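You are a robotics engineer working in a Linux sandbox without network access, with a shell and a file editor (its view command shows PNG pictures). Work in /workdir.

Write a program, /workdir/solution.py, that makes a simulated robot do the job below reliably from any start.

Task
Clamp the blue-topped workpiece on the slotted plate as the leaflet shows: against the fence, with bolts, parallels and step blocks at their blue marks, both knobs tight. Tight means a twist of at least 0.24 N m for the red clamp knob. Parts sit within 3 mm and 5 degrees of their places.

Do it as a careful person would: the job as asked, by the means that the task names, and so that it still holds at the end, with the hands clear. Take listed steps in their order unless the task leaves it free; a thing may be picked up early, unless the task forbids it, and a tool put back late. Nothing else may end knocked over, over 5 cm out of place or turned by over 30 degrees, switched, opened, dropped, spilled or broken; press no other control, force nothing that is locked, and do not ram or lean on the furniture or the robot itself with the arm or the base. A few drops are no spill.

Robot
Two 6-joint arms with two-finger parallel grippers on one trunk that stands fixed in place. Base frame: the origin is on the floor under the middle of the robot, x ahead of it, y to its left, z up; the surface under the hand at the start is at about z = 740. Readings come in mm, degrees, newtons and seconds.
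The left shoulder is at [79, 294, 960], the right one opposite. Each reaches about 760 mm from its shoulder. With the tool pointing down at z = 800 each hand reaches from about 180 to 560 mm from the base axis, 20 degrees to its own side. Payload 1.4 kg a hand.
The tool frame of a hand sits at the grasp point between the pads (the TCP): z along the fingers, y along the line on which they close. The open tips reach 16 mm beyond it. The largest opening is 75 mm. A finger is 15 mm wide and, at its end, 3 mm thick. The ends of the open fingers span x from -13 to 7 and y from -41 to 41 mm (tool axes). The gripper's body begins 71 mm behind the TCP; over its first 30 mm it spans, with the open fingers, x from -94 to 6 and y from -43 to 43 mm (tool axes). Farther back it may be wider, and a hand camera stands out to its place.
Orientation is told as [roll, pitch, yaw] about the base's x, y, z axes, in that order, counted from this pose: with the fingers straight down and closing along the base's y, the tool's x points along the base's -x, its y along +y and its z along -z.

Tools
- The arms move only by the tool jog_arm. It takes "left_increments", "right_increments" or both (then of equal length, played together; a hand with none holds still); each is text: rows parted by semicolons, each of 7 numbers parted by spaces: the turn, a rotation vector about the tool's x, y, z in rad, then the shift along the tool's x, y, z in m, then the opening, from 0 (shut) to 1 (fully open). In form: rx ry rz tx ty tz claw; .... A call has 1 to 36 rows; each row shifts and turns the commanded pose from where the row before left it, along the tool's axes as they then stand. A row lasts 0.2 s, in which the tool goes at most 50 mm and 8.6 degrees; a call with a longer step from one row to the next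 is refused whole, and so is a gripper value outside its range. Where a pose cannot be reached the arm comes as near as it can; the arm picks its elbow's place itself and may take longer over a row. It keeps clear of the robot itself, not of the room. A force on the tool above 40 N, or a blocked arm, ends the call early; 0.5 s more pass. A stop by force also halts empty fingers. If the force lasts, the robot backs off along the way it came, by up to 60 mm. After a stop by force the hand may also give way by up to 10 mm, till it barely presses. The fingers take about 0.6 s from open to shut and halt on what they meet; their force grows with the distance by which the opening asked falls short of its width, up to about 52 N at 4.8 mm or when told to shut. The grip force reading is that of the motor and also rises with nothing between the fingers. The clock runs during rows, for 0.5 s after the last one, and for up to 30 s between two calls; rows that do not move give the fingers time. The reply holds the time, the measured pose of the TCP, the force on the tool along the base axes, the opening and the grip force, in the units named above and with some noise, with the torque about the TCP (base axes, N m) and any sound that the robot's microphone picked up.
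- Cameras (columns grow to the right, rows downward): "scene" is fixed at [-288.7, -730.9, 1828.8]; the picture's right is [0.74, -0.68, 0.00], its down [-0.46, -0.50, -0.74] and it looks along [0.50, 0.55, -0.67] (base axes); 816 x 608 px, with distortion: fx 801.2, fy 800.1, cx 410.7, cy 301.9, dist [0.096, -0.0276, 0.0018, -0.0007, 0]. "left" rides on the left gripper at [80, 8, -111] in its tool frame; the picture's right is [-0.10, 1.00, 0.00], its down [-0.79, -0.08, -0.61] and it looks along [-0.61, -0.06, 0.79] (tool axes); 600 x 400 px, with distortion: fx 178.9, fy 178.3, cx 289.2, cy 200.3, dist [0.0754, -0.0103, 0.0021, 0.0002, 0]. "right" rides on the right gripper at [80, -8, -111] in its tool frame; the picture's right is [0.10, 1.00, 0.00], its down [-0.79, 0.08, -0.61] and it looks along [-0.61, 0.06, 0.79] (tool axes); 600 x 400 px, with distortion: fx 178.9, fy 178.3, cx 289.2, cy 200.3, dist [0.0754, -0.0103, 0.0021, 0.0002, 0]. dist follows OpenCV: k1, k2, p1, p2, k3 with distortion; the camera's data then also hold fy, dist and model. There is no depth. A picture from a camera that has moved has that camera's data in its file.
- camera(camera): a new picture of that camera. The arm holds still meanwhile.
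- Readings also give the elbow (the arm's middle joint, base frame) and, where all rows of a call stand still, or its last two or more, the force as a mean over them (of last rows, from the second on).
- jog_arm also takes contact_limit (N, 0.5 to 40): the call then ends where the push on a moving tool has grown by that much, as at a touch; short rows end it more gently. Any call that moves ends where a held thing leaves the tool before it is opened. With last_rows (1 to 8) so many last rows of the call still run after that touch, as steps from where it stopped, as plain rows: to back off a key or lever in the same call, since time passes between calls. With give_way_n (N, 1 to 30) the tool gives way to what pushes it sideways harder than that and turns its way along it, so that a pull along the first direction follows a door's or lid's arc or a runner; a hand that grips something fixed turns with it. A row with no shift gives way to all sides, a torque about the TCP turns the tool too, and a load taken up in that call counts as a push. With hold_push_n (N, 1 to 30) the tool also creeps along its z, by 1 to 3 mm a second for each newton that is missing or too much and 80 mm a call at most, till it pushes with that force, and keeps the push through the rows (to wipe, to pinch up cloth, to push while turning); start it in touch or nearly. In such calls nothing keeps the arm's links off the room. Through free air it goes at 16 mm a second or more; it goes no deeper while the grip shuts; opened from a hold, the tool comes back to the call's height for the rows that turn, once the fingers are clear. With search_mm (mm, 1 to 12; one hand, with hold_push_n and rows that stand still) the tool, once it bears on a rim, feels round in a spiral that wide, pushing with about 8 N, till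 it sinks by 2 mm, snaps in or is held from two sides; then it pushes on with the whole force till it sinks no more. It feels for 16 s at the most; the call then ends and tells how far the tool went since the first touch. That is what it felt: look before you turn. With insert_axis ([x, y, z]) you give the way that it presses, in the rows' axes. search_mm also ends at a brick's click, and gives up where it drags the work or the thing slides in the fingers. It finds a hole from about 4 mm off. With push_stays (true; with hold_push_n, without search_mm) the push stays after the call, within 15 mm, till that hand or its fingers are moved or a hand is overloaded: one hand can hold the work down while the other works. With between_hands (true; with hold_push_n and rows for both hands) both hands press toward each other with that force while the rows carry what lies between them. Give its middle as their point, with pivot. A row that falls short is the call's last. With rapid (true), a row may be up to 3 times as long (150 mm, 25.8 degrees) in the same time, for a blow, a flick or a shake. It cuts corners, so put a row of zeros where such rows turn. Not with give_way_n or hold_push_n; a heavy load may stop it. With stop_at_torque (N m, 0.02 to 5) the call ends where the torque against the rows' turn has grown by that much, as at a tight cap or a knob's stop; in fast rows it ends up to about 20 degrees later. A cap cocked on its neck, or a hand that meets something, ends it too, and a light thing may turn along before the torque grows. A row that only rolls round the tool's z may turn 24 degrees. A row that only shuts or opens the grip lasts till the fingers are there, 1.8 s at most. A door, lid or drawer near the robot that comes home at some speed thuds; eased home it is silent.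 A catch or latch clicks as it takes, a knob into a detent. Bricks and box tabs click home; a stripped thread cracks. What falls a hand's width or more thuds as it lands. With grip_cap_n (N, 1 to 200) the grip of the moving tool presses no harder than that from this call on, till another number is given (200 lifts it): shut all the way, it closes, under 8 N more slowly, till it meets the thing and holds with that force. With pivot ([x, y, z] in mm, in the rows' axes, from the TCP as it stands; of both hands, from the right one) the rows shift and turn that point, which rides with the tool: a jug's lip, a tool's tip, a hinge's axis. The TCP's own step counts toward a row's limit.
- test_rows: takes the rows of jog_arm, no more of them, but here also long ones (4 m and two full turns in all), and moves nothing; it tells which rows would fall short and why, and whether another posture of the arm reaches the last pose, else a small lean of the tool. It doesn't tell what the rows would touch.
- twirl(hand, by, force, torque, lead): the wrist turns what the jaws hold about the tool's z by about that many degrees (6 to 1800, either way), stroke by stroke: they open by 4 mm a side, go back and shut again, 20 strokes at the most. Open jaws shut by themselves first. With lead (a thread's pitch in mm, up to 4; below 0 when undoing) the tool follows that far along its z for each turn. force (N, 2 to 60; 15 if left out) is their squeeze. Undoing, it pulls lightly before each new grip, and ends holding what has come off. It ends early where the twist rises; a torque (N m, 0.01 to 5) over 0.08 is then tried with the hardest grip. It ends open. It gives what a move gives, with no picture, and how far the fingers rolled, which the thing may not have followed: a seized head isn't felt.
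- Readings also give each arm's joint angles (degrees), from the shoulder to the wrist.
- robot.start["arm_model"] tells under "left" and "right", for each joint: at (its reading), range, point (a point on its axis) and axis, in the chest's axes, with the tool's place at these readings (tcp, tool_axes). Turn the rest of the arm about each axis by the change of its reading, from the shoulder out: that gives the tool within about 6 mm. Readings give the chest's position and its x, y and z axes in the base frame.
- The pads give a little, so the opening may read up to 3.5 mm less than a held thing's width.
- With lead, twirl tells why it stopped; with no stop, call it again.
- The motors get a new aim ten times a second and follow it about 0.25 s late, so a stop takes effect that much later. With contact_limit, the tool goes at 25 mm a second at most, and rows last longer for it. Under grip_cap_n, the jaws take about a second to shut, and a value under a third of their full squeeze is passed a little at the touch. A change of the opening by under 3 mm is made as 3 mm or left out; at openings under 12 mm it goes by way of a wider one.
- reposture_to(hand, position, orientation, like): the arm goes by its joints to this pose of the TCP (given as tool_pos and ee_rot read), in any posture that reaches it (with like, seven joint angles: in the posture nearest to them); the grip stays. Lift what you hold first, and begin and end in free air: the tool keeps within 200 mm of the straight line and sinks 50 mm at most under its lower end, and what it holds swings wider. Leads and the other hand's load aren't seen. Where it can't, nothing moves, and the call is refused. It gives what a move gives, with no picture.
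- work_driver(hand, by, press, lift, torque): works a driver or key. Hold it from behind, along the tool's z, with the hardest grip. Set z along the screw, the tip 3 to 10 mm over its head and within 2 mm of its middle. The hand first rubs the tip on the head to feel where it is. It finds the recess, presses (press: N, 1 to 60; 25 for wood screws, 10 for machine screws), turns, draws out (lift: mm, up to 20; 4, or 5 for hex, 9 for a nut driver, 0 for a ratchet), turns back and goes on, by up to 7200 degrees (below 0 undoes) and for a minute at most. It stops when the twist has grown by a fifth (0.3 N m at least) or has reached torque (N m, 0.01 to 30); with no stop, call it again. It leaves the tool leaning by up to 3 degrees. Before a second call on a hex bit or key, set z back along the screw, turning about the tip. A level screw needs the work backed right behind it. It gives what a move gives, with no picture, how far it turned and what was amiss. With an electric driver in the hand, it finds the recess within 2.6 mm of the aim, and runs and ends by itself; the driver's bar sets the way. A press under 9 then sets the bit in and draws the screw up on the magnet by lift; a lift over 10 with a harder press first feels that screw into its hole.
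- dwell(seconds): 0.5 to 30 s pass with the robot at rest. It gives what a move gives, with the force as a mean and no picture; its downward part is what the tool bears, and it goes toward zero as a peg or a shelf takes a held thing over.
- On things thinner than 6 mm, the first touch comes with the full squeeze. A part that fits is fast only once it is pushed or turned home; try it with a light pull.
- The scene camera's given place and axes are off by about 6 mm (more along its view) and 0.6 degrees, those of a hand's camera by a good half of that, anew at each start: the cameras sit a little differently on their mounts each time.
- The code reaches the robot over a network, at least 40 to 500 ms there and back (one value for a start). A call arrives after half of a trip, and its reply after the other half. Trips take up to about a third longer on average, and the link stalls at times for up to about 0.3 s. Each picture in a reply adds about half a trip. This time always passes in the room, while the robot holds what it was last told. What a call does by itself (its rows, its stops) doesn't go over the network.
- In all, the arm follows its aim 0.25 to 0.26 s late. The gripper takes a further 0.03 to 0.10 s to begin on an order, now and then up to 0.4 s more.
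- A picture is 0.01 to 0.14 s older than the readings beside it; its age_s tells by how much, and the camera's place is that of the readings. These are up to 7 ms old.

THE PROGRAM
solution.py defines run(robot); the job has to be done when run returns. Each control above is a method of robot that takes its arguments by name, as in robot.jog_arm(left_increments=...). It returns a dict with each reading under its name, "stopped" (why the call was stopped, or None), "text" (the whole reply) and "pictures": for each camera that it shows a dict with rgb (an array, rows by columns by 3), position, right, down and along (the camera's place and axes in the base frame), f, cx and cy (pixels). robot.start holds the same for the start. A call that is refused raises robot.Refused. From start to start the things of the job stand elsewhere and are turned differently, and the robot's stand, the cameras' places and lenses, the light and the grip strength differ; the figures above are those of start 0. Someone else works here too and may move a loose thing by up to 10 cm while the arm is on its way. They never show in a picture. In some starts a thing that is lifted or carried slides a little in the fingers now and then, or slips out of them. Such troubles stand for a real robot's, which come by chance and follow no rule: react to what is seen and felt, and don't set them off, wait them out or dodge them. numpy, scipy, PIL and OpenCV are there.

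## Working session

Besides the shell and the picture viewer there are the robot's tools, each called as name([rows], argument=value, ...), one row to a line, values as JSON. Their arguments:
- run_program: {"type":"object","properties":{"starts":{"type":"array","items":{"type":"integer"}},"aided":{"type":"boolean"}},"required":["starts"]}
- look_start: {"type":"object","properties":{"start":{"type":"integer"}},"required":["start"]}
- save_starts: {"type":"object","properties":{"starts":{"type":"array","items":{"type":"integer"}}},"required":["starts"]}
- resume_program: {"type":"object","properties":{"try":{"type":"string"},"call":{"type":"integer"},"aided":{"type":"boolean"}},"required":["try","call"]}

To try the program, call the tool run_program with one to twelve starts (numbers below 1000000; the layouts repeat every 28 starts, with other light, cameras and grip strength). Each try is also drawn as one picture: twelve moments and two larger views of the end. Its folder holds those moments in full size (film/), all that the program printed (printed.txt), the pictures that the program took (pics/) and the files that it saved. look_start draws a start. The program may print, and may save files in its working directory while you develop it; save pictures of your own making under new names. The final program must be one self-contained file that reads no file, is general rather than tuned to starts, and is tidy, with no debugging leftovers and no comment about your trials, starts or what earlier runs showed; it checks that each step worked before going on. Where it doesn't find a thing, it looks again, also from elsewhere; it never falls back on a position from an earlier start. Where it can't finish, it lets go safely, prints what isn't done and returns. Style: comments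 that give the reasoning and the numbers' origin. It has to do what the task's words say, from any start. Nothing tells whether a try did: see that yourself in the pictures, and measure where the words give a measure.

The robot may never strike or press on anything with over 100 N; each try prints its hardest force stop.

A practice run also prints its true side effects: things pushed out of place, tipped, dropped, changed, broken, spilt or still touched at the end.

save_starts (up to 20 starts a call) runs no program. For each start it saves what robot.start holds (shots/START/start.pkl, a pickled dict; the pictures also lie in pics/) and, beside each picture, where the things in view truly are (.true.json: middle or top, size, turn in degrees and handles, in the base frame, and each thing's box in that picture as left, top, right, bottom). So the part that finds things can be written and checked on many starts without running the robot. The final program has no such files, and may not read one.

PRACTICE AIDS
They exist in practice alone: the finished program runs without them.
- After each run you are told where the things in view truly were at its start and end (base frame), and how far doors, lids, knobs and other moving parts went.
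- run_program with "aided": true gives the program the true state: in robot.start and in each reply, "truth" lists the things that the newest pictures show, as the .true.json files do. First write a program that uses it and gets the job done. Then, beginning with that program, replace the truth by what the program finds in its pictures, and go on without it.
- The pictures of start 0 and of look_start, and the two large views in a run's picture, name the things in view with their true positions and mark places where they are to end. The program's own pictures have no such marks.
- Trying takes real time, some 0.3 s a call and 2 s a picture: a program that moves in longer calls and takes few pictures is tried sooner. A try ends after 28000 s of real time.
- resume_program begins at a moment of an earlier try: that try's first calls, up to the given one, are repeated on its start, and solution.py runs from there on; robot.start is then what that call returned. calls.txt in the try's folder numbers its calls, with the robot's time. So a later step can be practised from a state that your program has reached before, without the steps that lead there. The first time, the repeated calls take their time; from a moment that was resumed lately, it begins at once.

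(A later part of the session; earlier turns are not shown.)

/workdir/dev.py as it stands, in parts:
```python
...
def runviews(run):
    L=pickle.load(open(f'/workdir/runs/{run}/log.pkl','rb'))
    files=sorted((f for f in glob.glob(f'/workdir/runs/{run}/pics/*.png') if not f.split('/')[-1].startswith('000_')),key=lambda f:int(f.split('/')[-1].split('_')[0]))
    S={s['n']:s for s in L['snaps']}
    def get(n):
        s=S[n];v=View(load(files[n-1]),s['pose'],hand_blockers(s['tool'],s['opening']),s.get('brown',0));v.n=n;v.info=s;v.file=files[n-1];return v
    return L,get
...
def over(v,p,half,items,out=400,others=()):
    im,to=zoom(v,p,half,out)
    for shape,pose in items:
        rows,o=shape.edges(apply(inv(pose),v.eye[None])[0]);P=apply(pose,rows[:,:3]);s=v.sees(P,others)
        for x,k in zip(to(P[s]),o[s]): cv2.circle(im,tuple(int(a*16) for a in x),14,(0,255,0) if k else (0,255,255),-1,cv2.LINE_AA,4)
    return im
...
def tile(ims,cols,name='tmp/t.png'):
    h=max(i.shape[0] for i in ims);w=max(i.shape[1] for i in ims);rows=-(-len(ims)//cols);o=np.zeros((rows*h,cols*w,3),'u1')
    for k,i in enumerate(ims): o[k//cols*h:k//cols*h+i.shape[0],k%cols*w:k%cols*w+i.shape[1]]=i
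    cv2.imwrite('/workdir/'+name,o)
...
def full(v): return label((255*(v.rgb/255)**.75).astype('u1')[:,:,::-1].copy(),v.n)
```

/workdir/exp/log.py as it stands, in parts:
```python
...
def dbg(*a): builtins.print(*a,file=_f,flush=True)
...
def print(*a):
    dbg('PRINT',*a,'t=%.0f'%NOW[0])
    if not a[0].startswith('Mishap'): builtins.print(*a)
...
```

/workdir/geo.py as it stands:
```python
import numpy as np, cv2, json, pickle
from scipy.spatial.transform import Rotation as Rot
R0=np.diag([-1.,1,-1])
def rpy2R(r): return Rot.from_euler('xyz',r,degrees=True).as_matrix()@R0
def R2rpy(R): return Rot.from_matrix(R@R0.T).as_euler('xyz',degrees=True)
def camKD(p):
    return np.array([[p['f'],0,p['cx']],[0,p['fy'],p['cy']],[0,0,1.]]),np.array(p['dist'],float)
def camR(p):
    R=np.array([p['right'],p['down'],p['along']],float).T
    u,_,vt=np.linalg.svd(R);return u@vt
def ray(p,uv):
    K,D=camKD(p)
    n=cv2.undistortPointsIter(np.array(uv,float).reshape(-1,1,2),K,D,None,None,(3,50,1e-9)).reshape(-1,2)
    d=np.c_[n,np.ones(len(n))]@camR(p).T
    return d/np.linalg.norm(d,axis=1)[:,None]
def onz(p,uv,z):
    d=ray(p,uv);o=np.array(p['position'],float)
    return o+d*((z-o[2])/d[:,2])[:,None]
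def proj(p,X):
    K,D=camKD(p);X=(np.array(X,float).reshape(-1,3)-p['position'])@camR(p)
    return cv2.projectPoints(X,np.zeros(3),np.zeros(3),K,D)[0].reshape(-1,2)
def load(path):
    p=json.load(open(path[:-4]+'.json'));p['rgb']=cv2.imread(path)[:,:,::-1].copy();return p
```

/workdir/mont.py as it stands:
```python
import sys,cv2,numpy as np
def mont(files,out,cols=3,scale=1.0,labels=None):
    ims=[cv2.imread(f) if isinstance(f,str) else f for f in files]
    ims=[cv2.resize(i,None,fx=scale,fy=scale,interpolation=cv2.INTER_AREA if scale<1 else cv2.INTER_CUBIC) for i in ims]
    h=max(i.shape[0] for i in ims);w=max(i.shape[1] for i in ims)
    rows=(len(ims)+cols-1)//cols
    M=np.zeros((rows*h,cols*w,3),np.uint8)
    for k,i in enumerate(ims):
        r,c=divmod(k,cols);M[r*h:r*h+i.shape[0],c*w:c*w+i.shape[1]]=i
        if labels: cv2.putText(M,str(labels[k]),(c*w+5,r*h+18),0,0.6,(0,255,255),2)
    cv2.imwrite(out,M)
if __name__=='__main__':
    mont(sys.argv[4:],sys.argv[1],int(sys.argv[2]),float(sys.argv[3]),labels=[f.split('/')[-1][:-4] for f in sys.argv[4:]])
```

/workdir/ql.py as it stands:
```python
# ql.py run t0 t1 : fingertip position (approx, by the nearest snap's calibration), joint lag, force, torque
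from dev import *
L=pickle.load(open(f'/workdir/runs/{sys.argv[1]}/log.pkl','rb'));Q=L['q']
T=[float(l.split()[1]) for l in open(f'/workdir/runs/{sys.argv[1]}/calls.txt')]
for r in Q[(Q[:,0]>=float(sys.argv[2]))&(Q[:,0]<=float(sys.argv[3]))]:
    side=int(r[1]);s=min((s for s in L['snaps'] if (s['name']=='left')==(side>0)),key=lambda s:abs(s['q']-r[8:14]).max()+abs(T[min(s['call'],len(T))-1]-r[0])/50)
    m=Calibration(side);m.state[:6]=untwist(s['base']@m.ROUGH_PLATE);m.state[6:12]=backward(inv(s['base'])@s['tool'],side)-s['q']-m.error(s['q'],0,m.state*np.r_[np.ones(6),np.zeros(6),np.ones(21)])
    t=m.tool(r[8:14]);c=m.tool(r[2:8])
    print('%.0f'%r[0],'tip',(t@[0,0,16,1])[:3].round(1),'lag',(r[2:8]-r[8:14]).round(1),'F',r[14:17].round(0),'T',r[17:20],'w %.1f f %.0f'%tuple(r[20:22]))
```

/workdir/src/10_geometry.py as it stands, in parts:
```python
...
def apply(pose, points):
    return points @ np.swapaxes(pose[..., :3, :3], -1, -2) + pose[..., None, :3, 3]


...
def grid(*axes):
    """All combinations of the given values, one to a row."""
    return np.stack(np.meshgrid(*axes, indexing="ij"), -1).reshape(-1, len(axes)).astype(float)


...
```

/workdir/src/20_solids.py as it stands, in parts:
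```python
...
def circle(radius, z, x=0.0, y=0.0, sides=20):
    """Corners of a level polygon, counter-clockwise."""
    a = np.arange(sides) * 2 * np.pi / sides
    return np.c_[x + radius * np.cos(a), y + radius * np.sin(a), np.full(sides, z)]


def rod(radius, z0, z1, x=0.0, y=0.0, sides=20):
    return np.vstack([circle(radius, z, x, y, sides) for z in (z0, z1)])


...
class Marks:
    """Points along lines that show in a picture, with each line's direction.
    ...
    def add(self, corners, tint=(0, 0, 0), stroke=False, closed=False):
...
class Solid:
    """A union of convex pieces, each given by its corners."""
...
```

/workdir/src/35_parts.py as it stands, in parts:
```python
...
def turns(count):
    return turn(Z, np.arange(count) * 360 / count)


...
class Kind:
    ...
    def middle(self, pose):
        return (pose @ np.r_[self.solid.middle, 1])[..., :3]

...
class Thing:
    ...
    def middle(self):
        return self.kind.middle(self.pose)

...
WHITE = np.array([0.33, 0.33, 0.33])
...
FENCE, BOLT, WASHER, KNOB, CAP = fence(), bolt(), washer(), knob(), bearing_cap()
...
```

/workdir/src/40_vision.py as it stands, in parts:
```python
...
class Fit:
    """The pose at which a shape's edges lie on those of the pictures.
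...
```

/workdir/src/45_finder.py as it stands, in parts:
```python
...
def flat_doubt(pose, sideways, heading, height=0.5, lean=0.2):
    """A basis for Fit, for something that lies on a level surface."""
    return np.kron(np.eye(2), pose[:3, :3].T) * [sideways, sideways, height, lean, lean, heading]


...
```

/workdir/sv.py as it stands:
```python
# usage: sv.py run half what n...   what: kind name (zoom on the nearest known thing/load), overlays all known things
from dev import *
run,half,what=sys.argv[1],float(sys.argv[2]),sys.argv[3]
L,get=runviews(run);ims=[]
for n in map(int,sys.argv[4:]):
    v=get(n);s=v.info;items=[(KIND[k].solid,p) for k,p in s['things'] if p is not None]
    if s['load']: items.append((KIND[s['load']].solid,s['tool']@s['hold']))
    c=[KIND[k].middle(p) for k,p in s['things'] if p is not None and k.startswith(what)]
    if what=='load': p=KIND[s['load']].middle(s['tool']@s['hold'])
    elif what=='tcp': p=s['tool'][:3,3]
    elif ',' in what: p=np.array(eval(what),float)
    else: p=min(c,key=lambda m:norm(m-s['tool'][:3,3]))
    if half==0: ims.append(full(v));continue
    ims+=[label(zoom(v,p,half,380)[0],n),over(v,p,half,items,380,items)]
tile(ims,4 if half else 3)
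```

```bash
cd /workdir; awk '/STEP washer -1/{p=1} p' runs/025_start7/dbg.txt | grep -vE "^    snap|     load|     grip" | cut -c1-175 | head -90
```

```text
STEP washer -1
  review bolt (0.2 -43.6 -13.6 yaw -89.9 tilt 0.0) err [0.2 0.4 0.4] yaw 0
   sightings washer [202, 203] 0.77+0.55 [ -41. -229.  -10.]
  inspect washer (-40.5 -228.7 -12.1 yaw -0.1 tilt 0.3) err [-0.5 -0.7  0.9] yaw -0 cpu 73
 pick washer right cost 2.6 w 22 tilt 0 q [ 18.  29. 121.  31.  88. -70.] hold [   0.    0.   13.   -0. -180.   -0.] to (0.2 -43.6 50.0 yaw 90.0 tilt 0.0)
     sight c=0.71 s=0.53 n=48
   track washer (-40.7 -228.6 -12.2 yaw -0.1 tilt 0.3) moved [-0.2  0.  -0.  -0.  -0.   0. ] err [-0.7 -0.6  0.8] yaw -0
     sight c=0.57 s=0.43 n=48
   track washer (-40.2 -227.2 -12.2 yaw -0.1 tilt 0.3) moved [ 0.5  1.4 -0.  -0.  -0.   0. ] err [-0.2  0.8  0.8] yaw -0
     settle 0 [ 0.07  0.27  0.9   0.   -0.1  -0.  ] ()
     settle 1 [ 0.51  0.88  0.44  0.07 -0.32  0.1 ] ()
   see_load  (-41.2 -227.1 33.5 yaw 90.5 tilt 0.7) err [-0.2  0.9  0.5] yaw 0 T1
   see_load  (-0.6 -41.1 84.1 yaw 90.0 tilt 0.5) err [-0.6  0.9  0.1] yaw 0 T1
   see_load  (1.0 -42.8 67.1 yaw 90.0 tilt 0.5) err [-0.   1.2  0.1] yaw 0
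     settle 0 [-0.76 -0.76 -2.71 -0.11  0.45 -0.05] ()
  approach ->-1.5 (-0.1 -44.4 62.9 yaw 89.9 tilt 0.4) F [-0.7, 0.6, 1.5]
  push short [-0.1  0.6 -2.3] (0.3 -44.1 57.7 yaw 90.0 tilt 0.4)
  push short [-0.3  1.8 -2.5] (0.5 -45.4 52.5 yaw 89.9 tilt 0.3)
     sight c=0.17 s=0.45 n=35
PRINT Mishap: a washer is not where it was expected. t=1104
   sightings washer [210, 211] 0.73+0.60 [  0. -44.  47.] | 0.30+0.15 [ 32. -41.   2.]
  inspect washer (0.1 -44.2 45.4 yaw -0.4 tilt 0.0) err [ 0.1 -0.2 -0.6] yaw -0 cpu 75
DONE washer -1 (0.1 -44.2 45.4 yaw -0.4 tilt 0.0) call 770 t=1112 cpu 75
STEP washer 1
  review bolt (0.3 43.3 -13.6 yaw 89.8 tilt 0.1) err [-0.7  0.4  0.4] yaw -1
   sightings washer [214, 215] 0.67+0.43 [ -41. -296.  -11.]
  inspect washer (-41.0 -296.5 -12.9 yaw -0.1 tilt 0.3) err [-1.  -0.5  0.1] yaw -0 cpu 76
 pick washer right cost 2.7 w 22 tilt 0 q [  0.  33. 114.  34.  89. -14.] hold [   0.    0.   13.   -0. -180.   -0.] to (0.4 43.4 50.0 yaw 150.0 tilt 0.0)
     sight c=0.74 s=0.50 n=48
   track washer (-41.0 -296.3 -12.8 yaw -0.1 tilt 0.3) moved [ 0.   0.2  0.   0.  -0.   0. ] err [-1.  -0.3  0.2] yaw -0
     sight c=0.60 s=0.52 n=48
   track washer (-40.3 -295.4 -12.8 yaw -0.1 tilt 0.3) moved [ 0.7  0.9 -0.  -0.   0.   0. ] err [-0.3  0.6  0.2] yaw -0
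     settle 4 [-0.07 -0.84 -0.59 -0.21  0.42 -0.19] ()
     settle 1 [ 1.06 -0.11  0.03 -0.01 -0.25 -0.08] ()
   see_load  (-40.3 -295.0 33.1 yaw 15.1 tilt 0.6) err [0.7 1.  0.1] yaw 0 T1
   see_load  (-3.7 41.9 83.2 yaw 150.2 tilt 0.6) err [-0.7  0.9 -0.8] yaw 0 T1
   see_load  (0.4 45.0 68.7 yaw 150.7 tilt 0.4) err [-0.6  0.  -0.3] yaw 0
     settle 4 [-0.84 -0.29 -3.23 -0.05  0.44  0.56] ()
   see_load  (1.1 43.6 67.6 yaw 149.6 tilt 0.4) err [-0.9  0.6 -0.4] yaw 0
     settle 3 [ 0.42  0.16  0.37 -0.08  0.1   0.08] ()
   see_load  (-0.2 43.4 64.1 yaw 150.0 tilt 0.1) err [-0.2  0.4 -0.9] yaw 0
     settle 1 [ 0.27  0.25  0.36 -0.09  0.11  0.08] ()
   see_load  (-0.1 43.4 64.1 yaw 150.0 tilt 0.1) err [-0.1  0.4 -0.9] yaw 0
     settle 2 [-0.17  0.17  0.32 -0.06  0.16 -0.36] ()
  approach ->-1.4 (0.2 42.8 63.0 yaw 150.3 tilt 0.1) F [-1.2, -1.4, -0.3]
  push short [-0.8 -1.1 -3.2] (1.2 44.5 58.6 yaw 149.9 tilt 0.1)
  push short [-1.5 -1.6 -4.7] (1.9 45.0 54.7 yaw 149.9 tilt 0.3)
     sight c=0.29 s=0.29 n=37
PRINT Mishap: a washer is not where it was expected. t=1184
   sightings washer [225, 226] 0.34+0.12 [-33.  39.   1.] | 0.05+0.25 [ 6. 40. 48.] | 0.01+0.08 [23. 78.  2.]
  inspect washer None  cpu 79
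   sightings washer [227, 228, 229] 0.63+0.20 [-32.   2.   2.] | 0.31+0.72 [ 36. -85.   8.] | 0.22+0.23 [60. 92.  4.] | 0.29+0.17 [-33.  41.   1.]
   sightings washer [230, 231] 0.29+0.22 [-31. -37.   0.] | 0.22+0.21 [-61.  11.   5.] | 0.33+0.08 [-34.   3.   1.]
  inspect washer None  cpu 80
   sightings washer [232, 233, 234] 0.34+0.28 [ 36. -88.   3.] | 0.34+0.16 [61. 94.  4.] | 0.29+0.18 [61. 60.  4.] | 0.36+0.10 [33. 92. -1.]
   sightings washer [245, 246, 247] 0.50+0.18 [-35.   1.   3.] | 0.28+0.20 [-60.  92.   3.] | 0.32+0.16 [-60. -91.   2.] | 0.31+0.17 [-34. -93.   3.]
   sightings washer [248, 249] 0.27+0.30 [-56. -21.   2.] | 0.49+0.13 [-37.   0.   3.]
  inspect washer None  cpu 85
  !! MISHAP the right arm was stopped (stopped in row 22 (right hand): the held thing left the tool; the commanded pose is now the measured one) [-28.58   1.71  99.88  70.78  
PRINT Mishap: the right arm was stopped (stopped in row 22 (right hand): the held thing left the tool; the commanded pose is now the measured one). t=1300
  review bolt (0.6 43.3 -13.7 yaw 89.8 tilt 0.1) err [-0.4  0.3  0.3] yaw -1
   sightings washer [262, 263, 264] 0.43+0.76 [ -87. -427.  -28.] | 0.31+0.20 [59. 91. -2.] | 0.00+0.26 [ -40. -296.  -11.] | 0.30+0.17 [-60. -91.   2.]
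   sightings washer [265, 266] 0.70+0.56 [ -87. -426.  -27.]
  inspect washer (-87.4 -426.3 -29.5 yaw -0.2 tilt 0.0) err [-0.4 -0.3  0.5] yaw -0 T180 cpu 89
 pick washer right cost 3.3 w 22 tilt 0 q [-35.  31. 121.  28.  89.  42.] hold [   0.    0.   17.   -0. -180.   -0.] to (0.7 43.3 50.0 yaw 150.0 tilt 0.0)
     sight c=0.44 s=0.78 n=48
   track washer (-86.4 -426.4 -29.5 yaw -0.2 tilt 0.0) moved [ 1.  -0.1 -0.   0.   0.   0. ] err [ 0.6 -0.4  0.5] yaw -0 T180
     sight c=0.75 s=0.76 n=48
   track washer (-86.1 -426.0 -29.5 yaw -0.2 tilt 0.0) moved [ 0.2  0.4 -0.   0.   0.   0. ] err [ 0.9 -0.   0.5] yaw -0 T180
     settle 4 [ 0.97 -1.07  1.21  0.3  -0.09  0.06] ()
     settle 2 [ 0.91 -0.51  0.21 -0.43 -0.53 -0.31] ()
   see_load  (-83.9 -428.8 27.3 yaw -75.0 tilt 0.3) err [0.1 0.2 0.3] yaw 0 T180
   see_load  (1.6 40.2 86.0 yaw 149.7 tilt 0.9) err [-0.4  0.1  0. ] yaw -0 T179
   see_load  (3.7 43.7 67.5 yaw 149.9 tilt 0.8) err [-0.3  0.7  0.5] yaw -0 T179
     settle 5 [-0.25 -0.01  0.75 -0.    0.13 -0.45] ()
   see_load  (0.5 43.9 63.5 yaw 150.6 tilt 0.1) err [-0.5 -0.1  0.5] yaw -0 T180
     settle 3 [-0.07 -0.12  0.87  0.06  0.09 -0.16] ()
   see_load  (0.4 43.7 63.5 yaw 150.3 tilt 0.1) err [-0.6 -0.3  0.5] yaw 0 T180
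     settle 5 [-0.08  0.22  0.69  0.14  0.13  0.01] ()
   see_load  (0.2 43.5 63.7 yaw 150.2 tilt 0.2) err [0.2 0.5 0.7] yaw 0 T180
     settle 5 [0.09 0.18 0.63 0.13 0.15 0.2 ] ()
  approach ->-1.9 (-0.1 42.2 62.4 yaw 149.5 tilt 0.3) F [0.2, 1.4, 0.2]
  push short [-1.  -2.9 -4.2] (1.7 46.2 59.5 yaw 149.8 tilt 0.7)
  push short [-0.1 -2.7 -4.4] (0.8 46.1 54.4 yaw 150.1 tilt 0.4)
     sight c=0.26 s=0.25 n=32
PRINT Mishap: a washer is not where it was expected. t=1417
   sightings washer [276, 277] 0.29+0.13 [-32.  88.   2.] | 0.32+0.08 [-33.  38.   2.]
  inspect washer None  cpu 91
   sightings washer [278, 279, 280] 0.40+0.51 [ 29. -91.   5.] | 0.33+0.20 [61. 92.  4.] | 0.36+0.15 [-36.  -1.   2.] | 0.16+0.33 [ 63. -89.   3.]
   sightings washer [281, 282] 0.44+0.15 [ 33. -92.  -1.] | 0.36+0.18 [ 59. -91.   3.]
```

```bash
cd /workdir; export OMP_NUM_THREADS=1; awk '/STEP washer 1/{p=1} p' runs/025_start7/dbg.txt | grep -E "snap|grip|push" | sed -n 9,22p | cut -c1-100; python ql.py 025_start7 1172 1190 | cut -c1-150; python sv.py 025_start7 45 "0,43,60" 223 224 225 226
```

```text
    snap 218 r t=1157 plate n=460 s=0.83 [-1.4  0.4  0.3 -0.   0.   0.2]
    snap 219 r t=1163 plate n=576 s=0.90 [ 0.8 -0.3  0.2 -0.1 -0.1  0. ]
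    snap 220 r t=1165 plate n=565 s=0.90 [-0.  -0.  -0.1  0.   0.  -0.1]
    snap 221 r t=1169 plate n=562 s=0.89 [-0.   0.2  0.   0.   0.  -0. ]
    snap 222 r t=1172 plate n=558 s=0.90 [ 0.  -0.1  0.1 -0.   0.   0. ]
    snap 223 r t=1174 plate n=559 s=0.89 [ 0.1 -0.   0.1 -0.   0.  -0. ]
  push short [-0.8 -1.1 -3.2] (1.2 44.5 58.6 yaw 149.9 tilt 0.1)
  push short [-1.5 -1.6 -4.7] (1.9 45.0 54.7 yaw 149.9 tilt 0.3)
     grip 16.0 -> 20.3
    snap 224 r t=1184 plate n=606 s=0.87 [ 0.3 -0.1  0.4  0.  -0.  -0.1]
    snap 225 l t=1196 plate n=511 s=0.86 [-0.1 -0.1  0.   0.   0.   0. ]
    snap 226 l t=1200 plate n=497 s=0.87 [ 0.2 -1.3  0.4 -0.2 -0.  -0. ]
    snap 227 l t=1202 plate n=445 s=0.88 [-0.2 -0.3  0.4 -0.1  0.  -0. ]
    snap 228 l t=1205 plate n=434 s=0.80 [ 0.3 -0.4 -0.2 -0.1 -0.1 -0. ]
1172 tip [-0.4 44.  61.1] lag [-0.2  0.9 -1.5  0.9  0.  -0. ] F [-3. -4.  0.] T [ 0.   -0.04 -0.01] w 20.2 f 59
1174 tip [-0.5 44.  61.1] lag [-0.2  0.9 -1.5  0.9  0.1 -0.3] F [-2. -3.  0.] T [-0.02 -0.01 -0.02] w 20.2 f 60
1175 tip [-0.3 44.2 61.3] lag [-0.3  0.9 -1.5  0.9  0.  -0.4] F [-1. -1. -0.] T [ 0.03  0.05 -0.01] w 20.2 f 60
1176 tip [-0.5 44.6 61.1] lag [-0.2  0.9 -1.5  0.9 -0.4 -0.1] F [1. 1. 1.] T [-0.03  0.   -0.03] w 20.2 f 60
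1178 tip [-1.  44.1 60. ] lag [-0.2  1.  -1.3  0.7 -0.4 -0.2] F [-1. -1. -0.] T [-0.09 -0.03 -0.01] w 20.2 f 60
1179 tip [ 0.3 45.7 55.7] lag [-0.2  0.8 -0.5  0.2 -0.5  0.4] F [2. 2. 1.] T [-0.03  0.01  0.01] w 20.2 f 60
1181 tip [ 0.6 46.5 51.7] lag [-0.2  0.9 -0.3  0.  -0.4  0.2] F [0. 1. 2.] T [-0.04  0.01  0.  ] w 20.2 f 60
1182 tip [ 0.6 46.1 51.2] lag [-0.2  0.9 -0.3  0.1 -0.4  0.2] F [-1. -0.  1.] T [-0.06  0.03  0.07] w 20.3 f 31
1184 tip [ 0.9 46.1 77.4] lag [-0.2 -0.8 -1.5  1.  -0.2  0.2] F [-1.  0. -2.] T [ 0.03 -0.07  0.04] w 20.3 f 31
1186 tip [  0.8  45.2 100.4] lag [-0.4 -0.3 -2.3  1.6 -0.5  0.1] F [-1. -1. -2.] T [ 0.   -0.05  0.05] w 20.3 f 31
```

View /workdir/tmp/t.png

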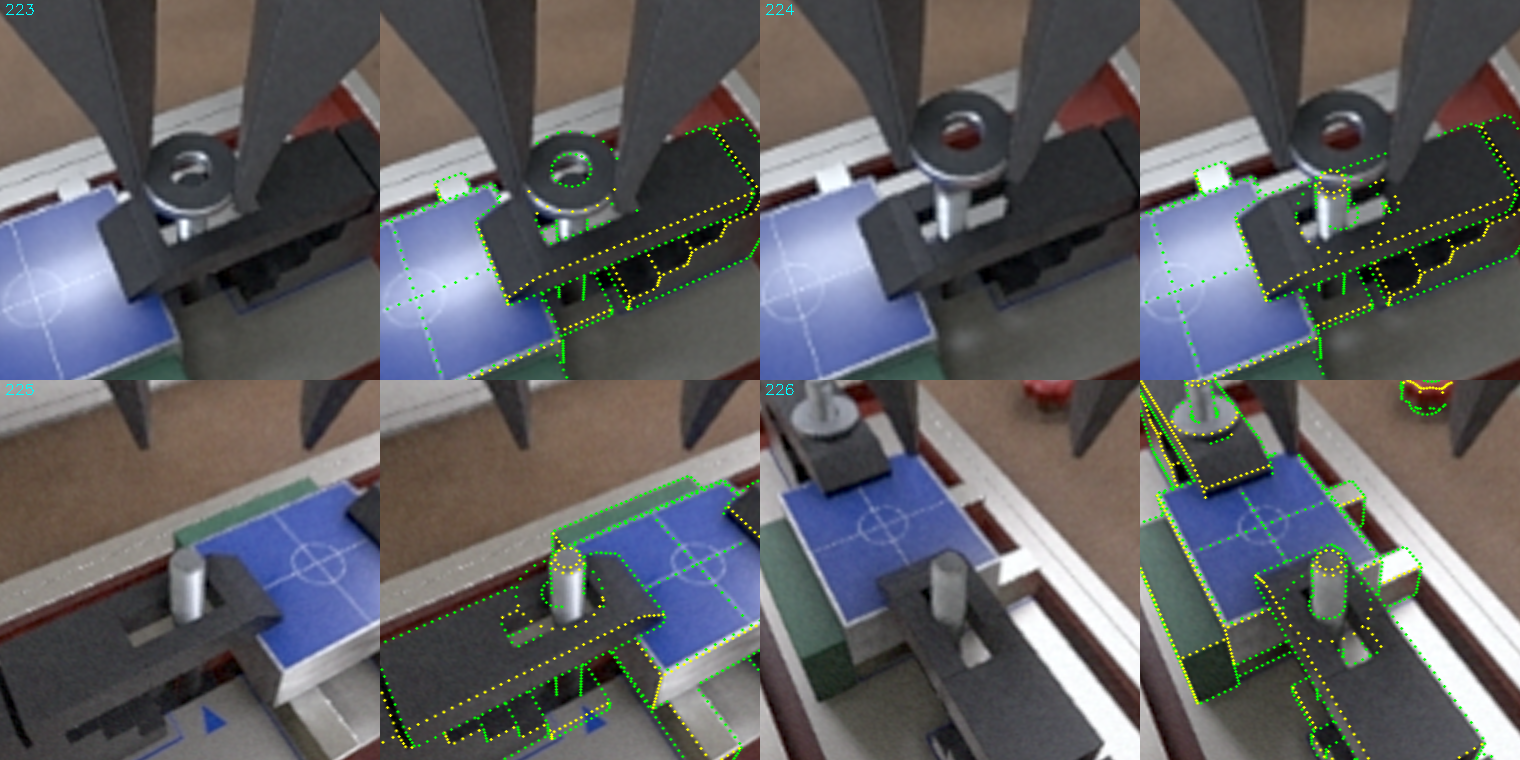

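```bash
cd /workdir; export OMP_NUM_THREADS=1; awk '/STEP knob -1/{p=1} p' runs/025_start3/dbg.txt | cut -c1-175 | head -24; n=$(awk '/STEP knob -1/{p=1} p' runs/025_start3/dbg.txt | grep -m1 -B3 "PRINT" | grep snap | awk '{print $2}' | tail -1); python sv.py 025_start3 40 knob $((n-2)) $((n-1)) $n
```

```text
STEP knob -1
    snap 238 r t=1357 plate n=331 s=0.70 [ 0.2 -0.9 -1.2 -0.1  0.1 -0.1]
    snap 239 r t=1362 plate n=400 s=0.76 [-1.   0.6 -0.8  0.1  0.2  0.1]
  review bolt (0.3 -42.4 -13.6 yaw -90.0 tilt 0.2) err [ 0.2 -0.4  0.4] yaw -1
    snap 240 r t=1365 plate n=479 s=0.64 [ 0.6 -0.5  0.2 -0.  -0.1 -0.1]
    snap 241 r t=1373 plate n=309 s=0.62 [-0.3 -0.3 -0.4 -0.1  0.   0. ]
   sightings knob [240, 241] 0.65+0.51 [-108. -183.  -19.] | 0.19+0.09 [-121. -172.  -15.]
  inspect knob (-108.1 -182.7 -9.2 yaw 23.2 tilt 180.0) err [-0.1  0.3  0.8] yaw -0 T180 cpu 88
 pick knob right cost 10.2 w 30 tilt 38 q [-10.  32. 145.   8.  52.  79.] hold [  5.   0.   4. -51. -10. 150.] to (-125.0 80.0 -15.0 yaw -180.0 tilt 90.0)
     grip 46.0 -> 45.8
    snap 242 r t=1382 plate n=377 s=0.72 [ 0.1  0.1  1.3  0.2 -0.1 -0. ]
     sight c=0.31 s=0.32 n=99
PRINT Mishap: a knob is not where it was expected. t=1382
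    snap 243 r t=1389 plate n=327 s=0.72 [ 0.2 -0.1 -0.7 -0.1  0.   0. ]
    snap 244 r t=1394 plate n=397 s=0.76 [-0.5  0.2 -0.6  0.1  0.1  0. ]
  review bolt (0.2 -42.3 -13.7 yaw -90.1 tilt 0.2) err [ 0.1 -0.3  0.3] yaw -1
    snap 245 r t=1397 plate n=473 s=0.63 [ 0.2 -0.8 -0.3 -0.1 -0.  -0.1]
    snap 246 r t=1403 plate n=367 s=0.65 [-1.   0.2 -0.5 -0.   0.1  0.1]
   sightings knob [245, 246] 0.58+0.52 [-108. -183.  -19.]
  inspect knob (-108.2 -182.6 -9.2 yaw 22.3 tilt 180.0) err [-0.2  0.4  0.8] yaw 0 T180 cpu 91
 pick knob right cost 10.2 w 30 tilt 37 q [-11.  32. 146.   7.  52.  80.] hold [  5.   0.   4. -51. -10. 150.] to (-125.0 80.0 -15.0 yaw -180.0 tilt 90.0)
     grip 46.0 -> 45.8
    snap 247 r t=1412 plate n=358 s=0.72 [ 0.8 -0.   1.3  0.1 -0.2 -0. ]
     sight c=0.30 s=0.30 n=99
```

View /workdir/tmp/t.png

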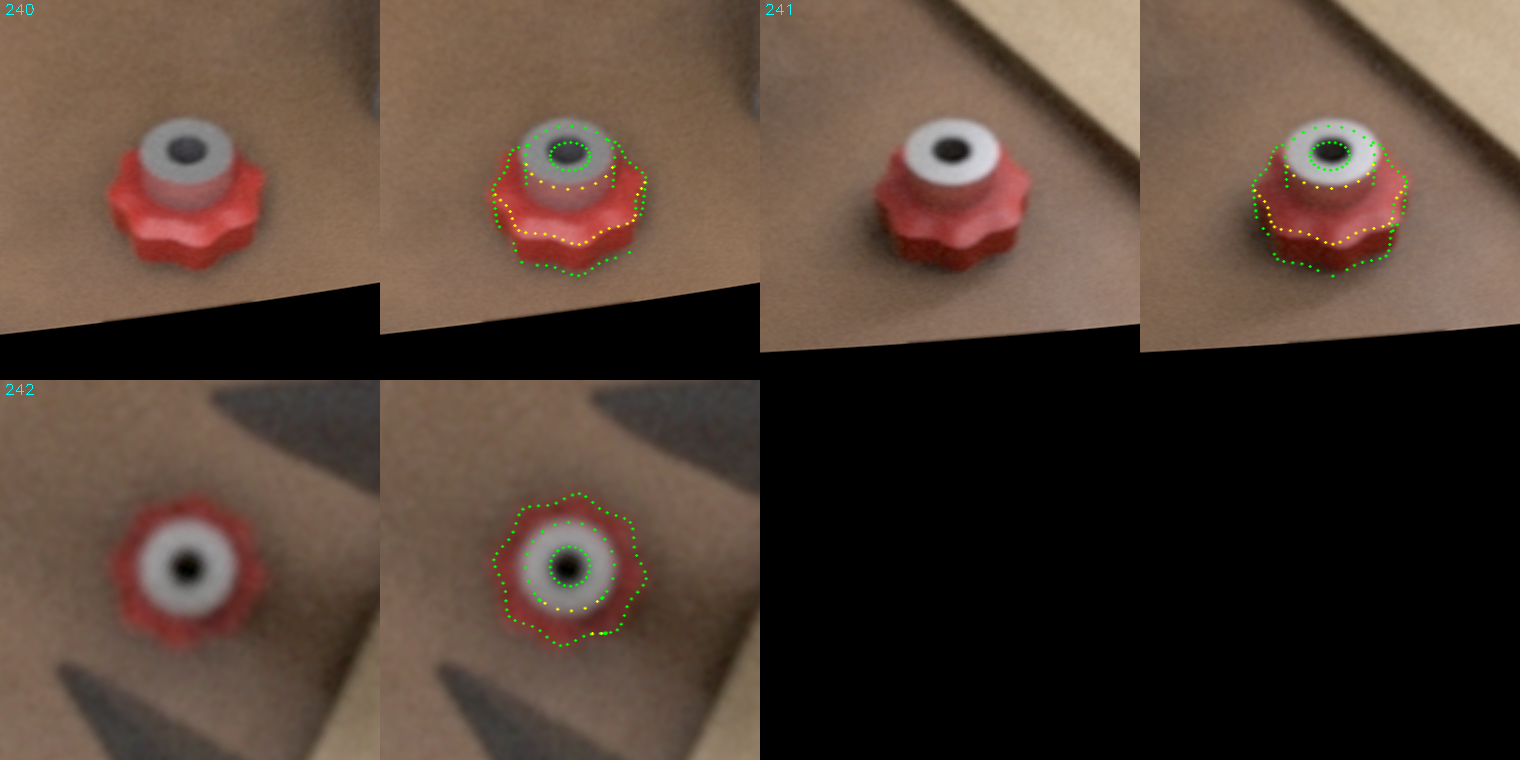

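```bash
cd /workdir; export OMP_NUM_THREADS=1; cat dev.py | head -50; cat > tmp/k.py <<'E'
from dev import *
L,get=runviews('025_start3')
V=[get(n) for n in (240,241,242,245,246)]
pose=[p for k,p in V[2].info['things'] if k=='knob' and p is not None and p[1,3]>-250][0]
def model(hub=9,hole=4,zs=(8,8,18.5,20),sc=(1,1,1,.91),hz=0,tip=16):
    half=np.array([(16,0.6),(15.1,2.2),(12.9,5.35)])*tip/16
    outline=np.vstack([half*s for s in grid([1,-1],[1,-1])])
    pair=np.vstack([np.c_[outline*s,np.full(len(outline),z)] for s,z in zip(sc,zs)])
    lobes=list(apply(turns(8)[:4],pair))
    m=Marks(1.5).add(circle(7,20),(0,.5,.5),closed=True).add(circle(4,20),-WHITE,closed=True).add(circle(hole,hz),WHITE,closed=True)
    return Solid(*lobes,rod(hub,hz,8),marks=m)
def sc(**k):
    S=model(**k);f=Fit(V,S,pose,flat_doubt(pose,1,3,1))
    print(k,'%.3f'%f.support,f.pose[:3,3].round(1));return S,f.pose
sc()
for h in(9.5,10,10.5): sc(hub=h)
for h in(3,3.4,3.7): sc(hub=10,hole=h)
for zs,s in(((8,9.5,18.5,20),(.91,1,1,.91)),((7,8.5,17.5,19),(.91,1,1,.91)),((8,9.5,17.5,19),(.91,1,1,.91)),((8,9,18,20),(.94,1,1,.88)),((8,10,18,20),(.88,1,1,.88))): sc(hub=10,hole=3.4,zs=zs,sc=s)
for t in (15.5,15.8): sc(hub=10,hole=3.4,zs=(8,9.5,18.5,20),sc=(.91,1,1,.91),tip=t)
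S,p=sc(hub=10,hole=3.4,zs=(8,9.5,18.5,20),sc=(.91,1,1,.91))
tile([over(v,KNOB.middle(p),24,[(S,p)],380,[]) for v in V[:4]],4)
E
python - < tmp/k.py
```

```text
import glob,pickle,json,time,sys
exec(compile(''.join(open(f).read() for f in sorted(glob.glob('/workdir/src/*.py'))),'src','exec'))
from geo import load
from mont import mont
np.set_printoptions(precision=2,suppress=True,linewidth=200)
def draw(view,items,crop=None,k=4,others=(),raw=False):
    """items: [(shape,pose)]; returns BGR crop around the first item"""
    P=[]
    for shape,pose in items:
        rows,out=shape.edges(apply(inv(pose),view.eye[None])[0]);p=apply(pose,rows[:,:3]);s=view.sees(p,others);P.append((view.project(p[s]),out[s]))
    if crop is None or np.isscalar(crop):
        u=P[0][0] if len(P[0][0]) else np.array([[300,200.]]);c=(u.min(0)+u.max(0))/2;r=crop or max(30,(u.max(0)-u.min(0)).max()/2+12)
        k=k if crop else 200/r;crop=(c[0]-r,c[1]-r,c[0]+r,c[1]+r)
    M=np.array([[k,0,-crop[0]*k],[0,k,-crop[1]*k]],float)
    im=cv2.warpAffine(view.rgb,M,(int((crop[2]-crop[0])*k),int((crop[3]-crop[1])*k)),flags=cv2.INTER_CUBIC).clip(0,255)
    im=(255*(im/255)**.75).astype('u1')[:,:,::-1].copy()
    if not raw:
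      for u,out in P:
        for x,o in zip(u*k+M[:,2],out): cv2.circle(im,tuple(int(v*16) for v in x),12,(0,255,0) if o else (0,255,255),-1,cv2.LINE_AA,4)
    return im
def runviews(run):
    L=pickle.load(open(f'/workdir/runs/{run}/log.pkl','rb'))
    files=sorted((f for f in glob.glob(f'/workdir/runs/{run}/pics/*.png') if not f.split('/')[-1].startswith('000_')),key=lambda f:int(f.split('/')[-1].split('_')[0]))
    S={s['n']:s for s in L['snaps']}
    def get(n):
        s=S[n];v=View(load(files[n-1]),s['pose'],hand_blockers(s['tool'],s['opening']),s.get('brown',0));v.n=n;v.info=s;v.file=files[n-1];return v
    return L,get
def zoom(v,p,half,out=400,up=True):
    """virtual upright pinhole view centred on world point p, covering +-half mm"""
    z=unit(p-v.eye);x=unit(np.cross(z,[0,0,1.]));y=np.cross(z,x);g=(np.arange(out)-out/2+.5)/out*2*half
    P=p+g[None,:,None]*x+g[:,None,None]*y
    im=cv2.remap(v.rgb,v.project(P).astype('f4'),None,cv2.INTER_CUBIC).clip(0,255)
    def to(Q):
        d=Q-v.eye;d=d/(d@z)[:,None]*((p-v.eye)@z);return np.c_[d@x,d@y]/(2*half)*out+out/2-.5
    return (255*(im/255)**.75).astype('u1')[:,:,::-1].copy(),to
def over(v,p,half,items,out=400,others=()):
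    im,to=zoom(v,p,half,out)
    for shape,pose in items:
        rows,o=shape.edges(apply(inv(pose),v.eye[None])[0]);P=apply(pose,rows[:,:3]);s=v.sees(P,others)
        for x,k in zip(to(P[s]),o[s]): cv2.circle(im,tuple(int(a*16) for a in x),14,(0,255,0) if k else (0,255,255),-1,cv2.LINE_AA,4)
    return im
def plane(v,o,ex,ey,rx,ry,k=10,tick=5):
    """rectify onto the plane o+a*ex+b*ey (b up), with ticks"""
    a=np.arange(rx[0],rx[1],1/k)+.5/k;b=np.arange(ry[1],ry[0],-1/k)-.5/k
    P=np.array(o,float)+a[None,:,None]*np.array(ex,float)+b[:,None,None]*np.array(ey,float)
    im=cv2.remap(v.rgb,v.project(P).astype('f4'),None,cv2.INTER_CUBIC).clip(0,255)
    im=(255*(im/255)**.6).astype('u1')[:,:,::-1].copy()
    for x in np.arange(np.ceil(rx[0]/tick)*tick,rx[1],tick):
        for y in np.arange(np.ceil(ry[0]/tick)*tick,ry[1],tick):
            c=(int((x-rx[0])*k),int((ry[1]-y)*k));cv2.drawMarker(im,c,(0,255,255) if x and y else (0,0,255),cv2.MARKER_CROSS,5,1)
{} 0.460 [-108.2 -182.6   -9.3]
{'hub': 9.5} 0.450 [-108.2 -182.6   -9.4]
{'hub': 10} 0.362 [-108.1 -182.5   -9.5]
{'hub': 10.5} 0.277 [-108.  -182.8  -10.6]
{'hub': 10, 'hole': 3} 0.343 [-108.3 -182.9  -10.1]
{'hub': 10, 'hole': 3.4} 0.368 [-108.3 -182.8  -10. ]
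{'hub': 10, 'hole': 3.7} 0.367 [-108.1 -182.7   -9.8]
{'hub': 10, 'hole': 3.4, 'zs': (8, 9.5, 18.5, 20), 'sc': (0.91, 1, 1, 0.91)} 0.355 [-108.3 -182.8   -9.9]
{'hub': 10, 'hole': 3.4, 'zs': (7, 8.5, 17.5, 19), 'sc': (0.91, 1, 1, 0.91)} 0.403 [-108.3 -182.8  -10. ]
{'hub': 10, 'hole': 3.4, 'zs': (8, 9.5, 17.5, 19), 'sc': (0.91, 1, 1, 0.91)} 0.379 [-108.3 -182.8   -9.9]
{'hub': 10, 'hole': 3.4, 'zs': (8, 9, 18, 20), 'sc': (0.94, 1, 1, 0.88)} 0.379 [-108.2 -182.8   -9.9]
{'hub': 10, 'hole': 3.4, 'zs': (8, 10, 18, 20), 'sc': (0.88, 1, 1, 0.88)} 0.365 [-108.2 -182.7  -10. ]
{'hub': 10, 'hole': 3.4, 'zs': (8, 9.5, 18.5, 20), 'sc': (0.91, 1, 1, 0.91), 'tip': 15.5} 0.338 [-108.4 -182.9   -9.8]
{'hub': 10, 'hole': 3.4, 'zs': (8, 9.5, 18.5, 20), 'sc': (0.91, 1, 1, 0.91), 'tip': 15.8} 0.348 [-108.3 -182.8   -9.9]
{'hub': 10, 'hole': 3.4, 'zs': (8, 9.5, 18.5, 20), 'sc': (0.91, 1, 1, 0.91)} 0.355 [-108.3 -182.8   -9.9]
```

View /workdir/tmp/t.png

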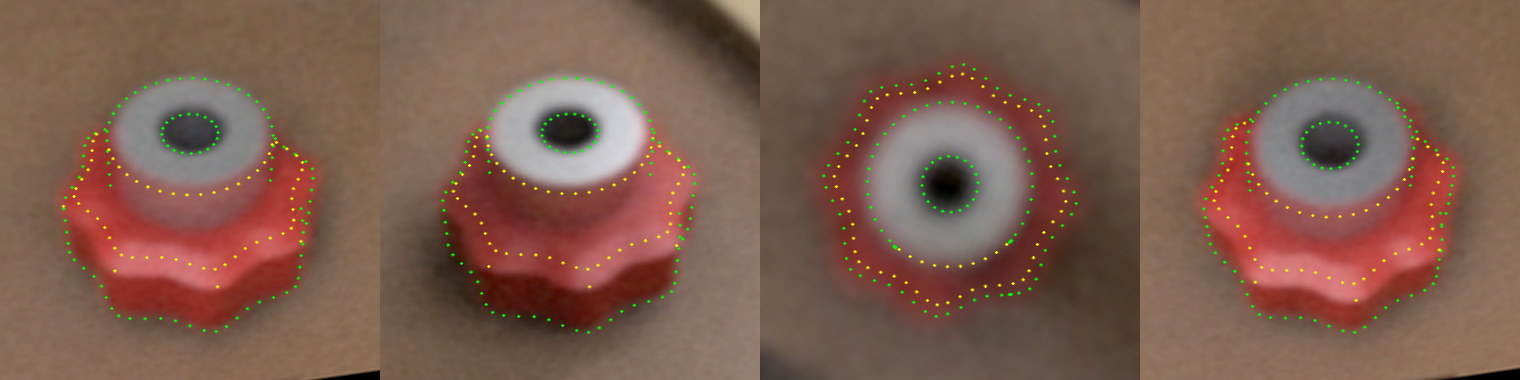

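```bash
cd /workdir; cat > mis.sh <<'E'
#!/bin/bash
# mis.sh run pattern [lines] : log lines before each matching mishap
grep -vE "^     (load|grip)|!! send|^    snap" /workdir/runs/$1/dbg.txt | grep -B${3:-8} "PRINT.*$2" | cut -c1-${4:-140}
E
chmod +x mis.sh; ./mis.sh 025_start3 "bolt met" 9; ./mis.sh 025_start3 "fence does" 9; ./mis.sh 025_start12 "parallel met" 9; ./mis.sh 025_start16 "parallel met" 9; ./mis.sh 025_start3 "workpiece is" 22
```

```text
   see_load  (0.6 -118.6 -9.8 yaw -90.7 tilt 0.4) err [-3.2 -1.4  3.2] yaw 5 T4
     settle 3 [-1.84 -0.52 -3.29 -1.02 -0.04  0.54] ()
   see_load  (2.2 -114.5 -10.2 yaw -90.4 tilt 1.0) err [-2.8 -2.1  3.8] yaw 6 T3
     settle 2 [-1.94 -0.53 -3.3  -1.1  -0.05  0.47] ()
   see_load  (2.3 -114.1 -10.2 yaw -90.4 tilt 1.1) err [-2.6 -1.8  3.8] yaw 6 T3
     settle 7 [-1.89 -0.76 -3.36 -1.26 -0.08 -0.04] ()
   see_load  (2.2 -113.8 -10.2 yaw -89.9 tilt 1.3) err [-2.7 -1.6  3.7] yaw 5 T3
     settle 7 [-1.74 -0.74 -3.52 -1.29 -0.06  0.13] ()
  approach ->3.0 (1.5 -114.2 -10.5 yaw -90.1 tilt 1.3) F [-2.1, -1.1, 4.7]
PRINT Mishap: a bolt met something before it was down. t=164
   see_load  (31.2 -0.1 -1.5 yaw 89.9 tilt 3.4) err [ 3.1  0.  -3.6] yaw -1 T2
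     settle 7 [ 0.59  0.26  1.64  0.17  3.47 -0.46] ()
   see_load  (31.3 -0.0 -2.0 yaw 90.5 tilt 3.4) err [ 3.2  0.  -3. ] yaw -0 T2
     settle 7 [ 0.42  0.67  2.25 -0.92  2.57  0.07] ()
   see_load  (32.0 -0.8 -2.3 yaw 90.0 tilt 2.7) err [ 3.2 -0.1 -3.3] yaw -1 T2
     settle 7 [ 0.81  0.6   2.34 -1.09  2.36 -0.45] ()
  approach ->-2.4 (31.2 -0.6 -2.4 yaw 90.5 tilt 2.6) F [-0.3, 1.5, -0.2]
  push short [-0.7 -0.6 -5.5] (32.7 0.6 -3.5 yaw 90.3 tilt 0.3)
  push short [-1.1 -0.9 -9.2] (33.1 0.9 -3.8 yaw 90.2 tilt 0.3)
PRINT Mishap: a fence does not go all the way down. t=427
   see_load  (-9.7 -25.3 12.5 yaw -90.2 tilt 1.3) err [ 0.2 -0.2  6.5] yaw -0 T9
     settle 5 [ -2.89   3.03 -12.07   0.02   1.44   0.21] ()
   see_load  (-9.4 -24.7 12.1 yaw -90.5 tilt 1.5) err [0.4 0.3 7.1] yaw -0 T9
     settle 7 [ -2.48   1.69 -11.78  -0.32   1.69  -0.58] ()
   see_load  (-9.1 -22.1 11.9 yaw -89.6 tilt 1.8) err [ 0.7 -0.2  6.9] yaw -1 T9
     settle 7 [ -2.3    2.27 -11.94  -0.18   1.65  -0.52] ()
   see_load  (-9.2 -22.5 12.0 yaw -89.6 tilt 1.7) err [-0.4 -0.5  7. ] yaw -1 T9
     settle 7 [ -2.18   2.68 -11.7   -0.27   1.43  -0.48] ()
  approach ->10.8 (-9.5 -22.9 10.8 yaw -89.4 tilt 1.4) F [-1.1, -1.4, 5.6]
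PRINT Mishap: a parallel met something before it was down. t=771
     settle 6 [-0.75  0.16  0.36  0.26  0.27 -0.08] ()
   see_load  (-48.7 242.2 22.5 yaw 87.5 tilt 0.4) err [ 0.3  0.2 -0.5] yaw -0 T1
   see_load  (-16.9 21.5 37.2 yaw 89.8 tilt 0.8) err [-0.8  0.5  0.2] yaw -0 T1
  push short [ 0.7 -1.4  1.2] (-16.4 21.4 5.8 yaw 90.2 tilt 0.1)
   see_load  (-14.1 20.7 0.9 yaw 89.7 tilt 0.4) err [-0.1 -0.3 -0.1] yaw -0 T1
     settle 5 [-1.1   0.68 -2.83 -0.15  0.52 -0.25] ()
   see_load  (-10.9 20.0 2.6 yaw 90.2 tilt 0.5) err [ 0.  -0.1 -0.4] yaw 0
     settle 0 [-0.79  0.03 -2.56 -0.28  0.45 -0.2 ] ()
  approach ->2.5 (-9.8 19.0 2.5 yaw 90.2 tilt 0.7) F [-0.1, -0.6, 0.5]
PRINT Mishap: a parallel met something before it was down. t=531
   see_load SLID (-8.0 -3.1 71.7 yaw -90.1 tilt 1.3) err [0.  0.1 0.7] yaw -0 T1
   see_load  (-6.2 -1.0 75.2 yaw -90.3 tilt 0.1) err [-0.2 -0.   0.2] yaw 1
  push short [-1.7  1.3 -0.8] (-3.6 -1.3 23.8 yaw -90.1 tilt 0.5)
   see_load SLID (0.7 0.9 18.6 yaw -89.4 tilt 1.2) err [ 0.6 -0.3 -0.4] yaw 1
     settle 7 [ 0.07  0.   -2.36 -0.59 -0.61 -0.09] ()
   see_load  (-1.5 -0.4 18.4 yaw -89.9 tilt 0.8) err [ 0.6  0.5 -0.6] yaw 0 T1
     settle 1 [-0.87  1.09 -1.98 -0.35 -0.46  0.03] ()
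   see_load  (-0.6 -1.2 18.1 yaw -90.0 tilt 0.6) err [ 0.5 -0.2  0.1] yaw 0 T1
     settle 0 [-0.68  1.17 -2.11 -0.31 -0.49 -0.  ] ()
  approach ->1.0 (0.3 -1.9 17.0 yaw -90.0 tilt 0.4) F [-2.1, 2.3, -0.6]
     sight c=0.43 s=0.59 n=222
   track workpiece (0.4 -2.0 15.9 yaw -89.9 tilt 0.1) moved [ 0.1  0.1 -0.1  0.   0.1  0.1] err [ 0.4  0.  -0.1] yaw 0
 pick workpiece right cost 2.7 w 64 tilt 8 q [ 42.  46.  80.  45.  83. -45.] hold [  -4.    7.   14.   -0. -173.   -0.] to (0.0 0.0 16.0 yaw
     sight c=0.46 s=0.62 n=224
   track workpiece (0.6 -1.9 15.8 yaw 89.9 tilt 0.0) moved [ 0.1 -0.2 -0.1 -0.   0.1 -0.2] err [ 0.6  0.1 -0.2] yaw -0
     sight c=0.46 s=0.63 n=224
   track workpiece (0.6 -1.7 15.7 yaw 89.8 tilt 0.1) moved [ 0.2  0.  -0.1 -0.   0.1 -0.1] err [ 0.6  0.4 -0.3] yaw -0
     settle 1 [ 0.28  1.05  0.43 -0.1  -0.57  0.14] ()
     settle 6 [-0.32 -0.43  0.64 -0.19  0.31  0.1 ] ()
     sight c=0.44 s=0.62 n=223
   track workpiece (0.4 -2.0 16.0 yaw 89.7 tilt 0.1) moved [-0.3 -0.4 -0.  -0.   0.1 -0.3] err [ 0.4  0.1 -0. ] yaw -0
  review workpiece (0.2 -2.2 16.0 yaw 89.7 tilt 0.1) err [ 0.2 -0.2 -0. ] yaw -0
PRINT Mishap: a workpiece is 2.2 mm off its place. t=746
```

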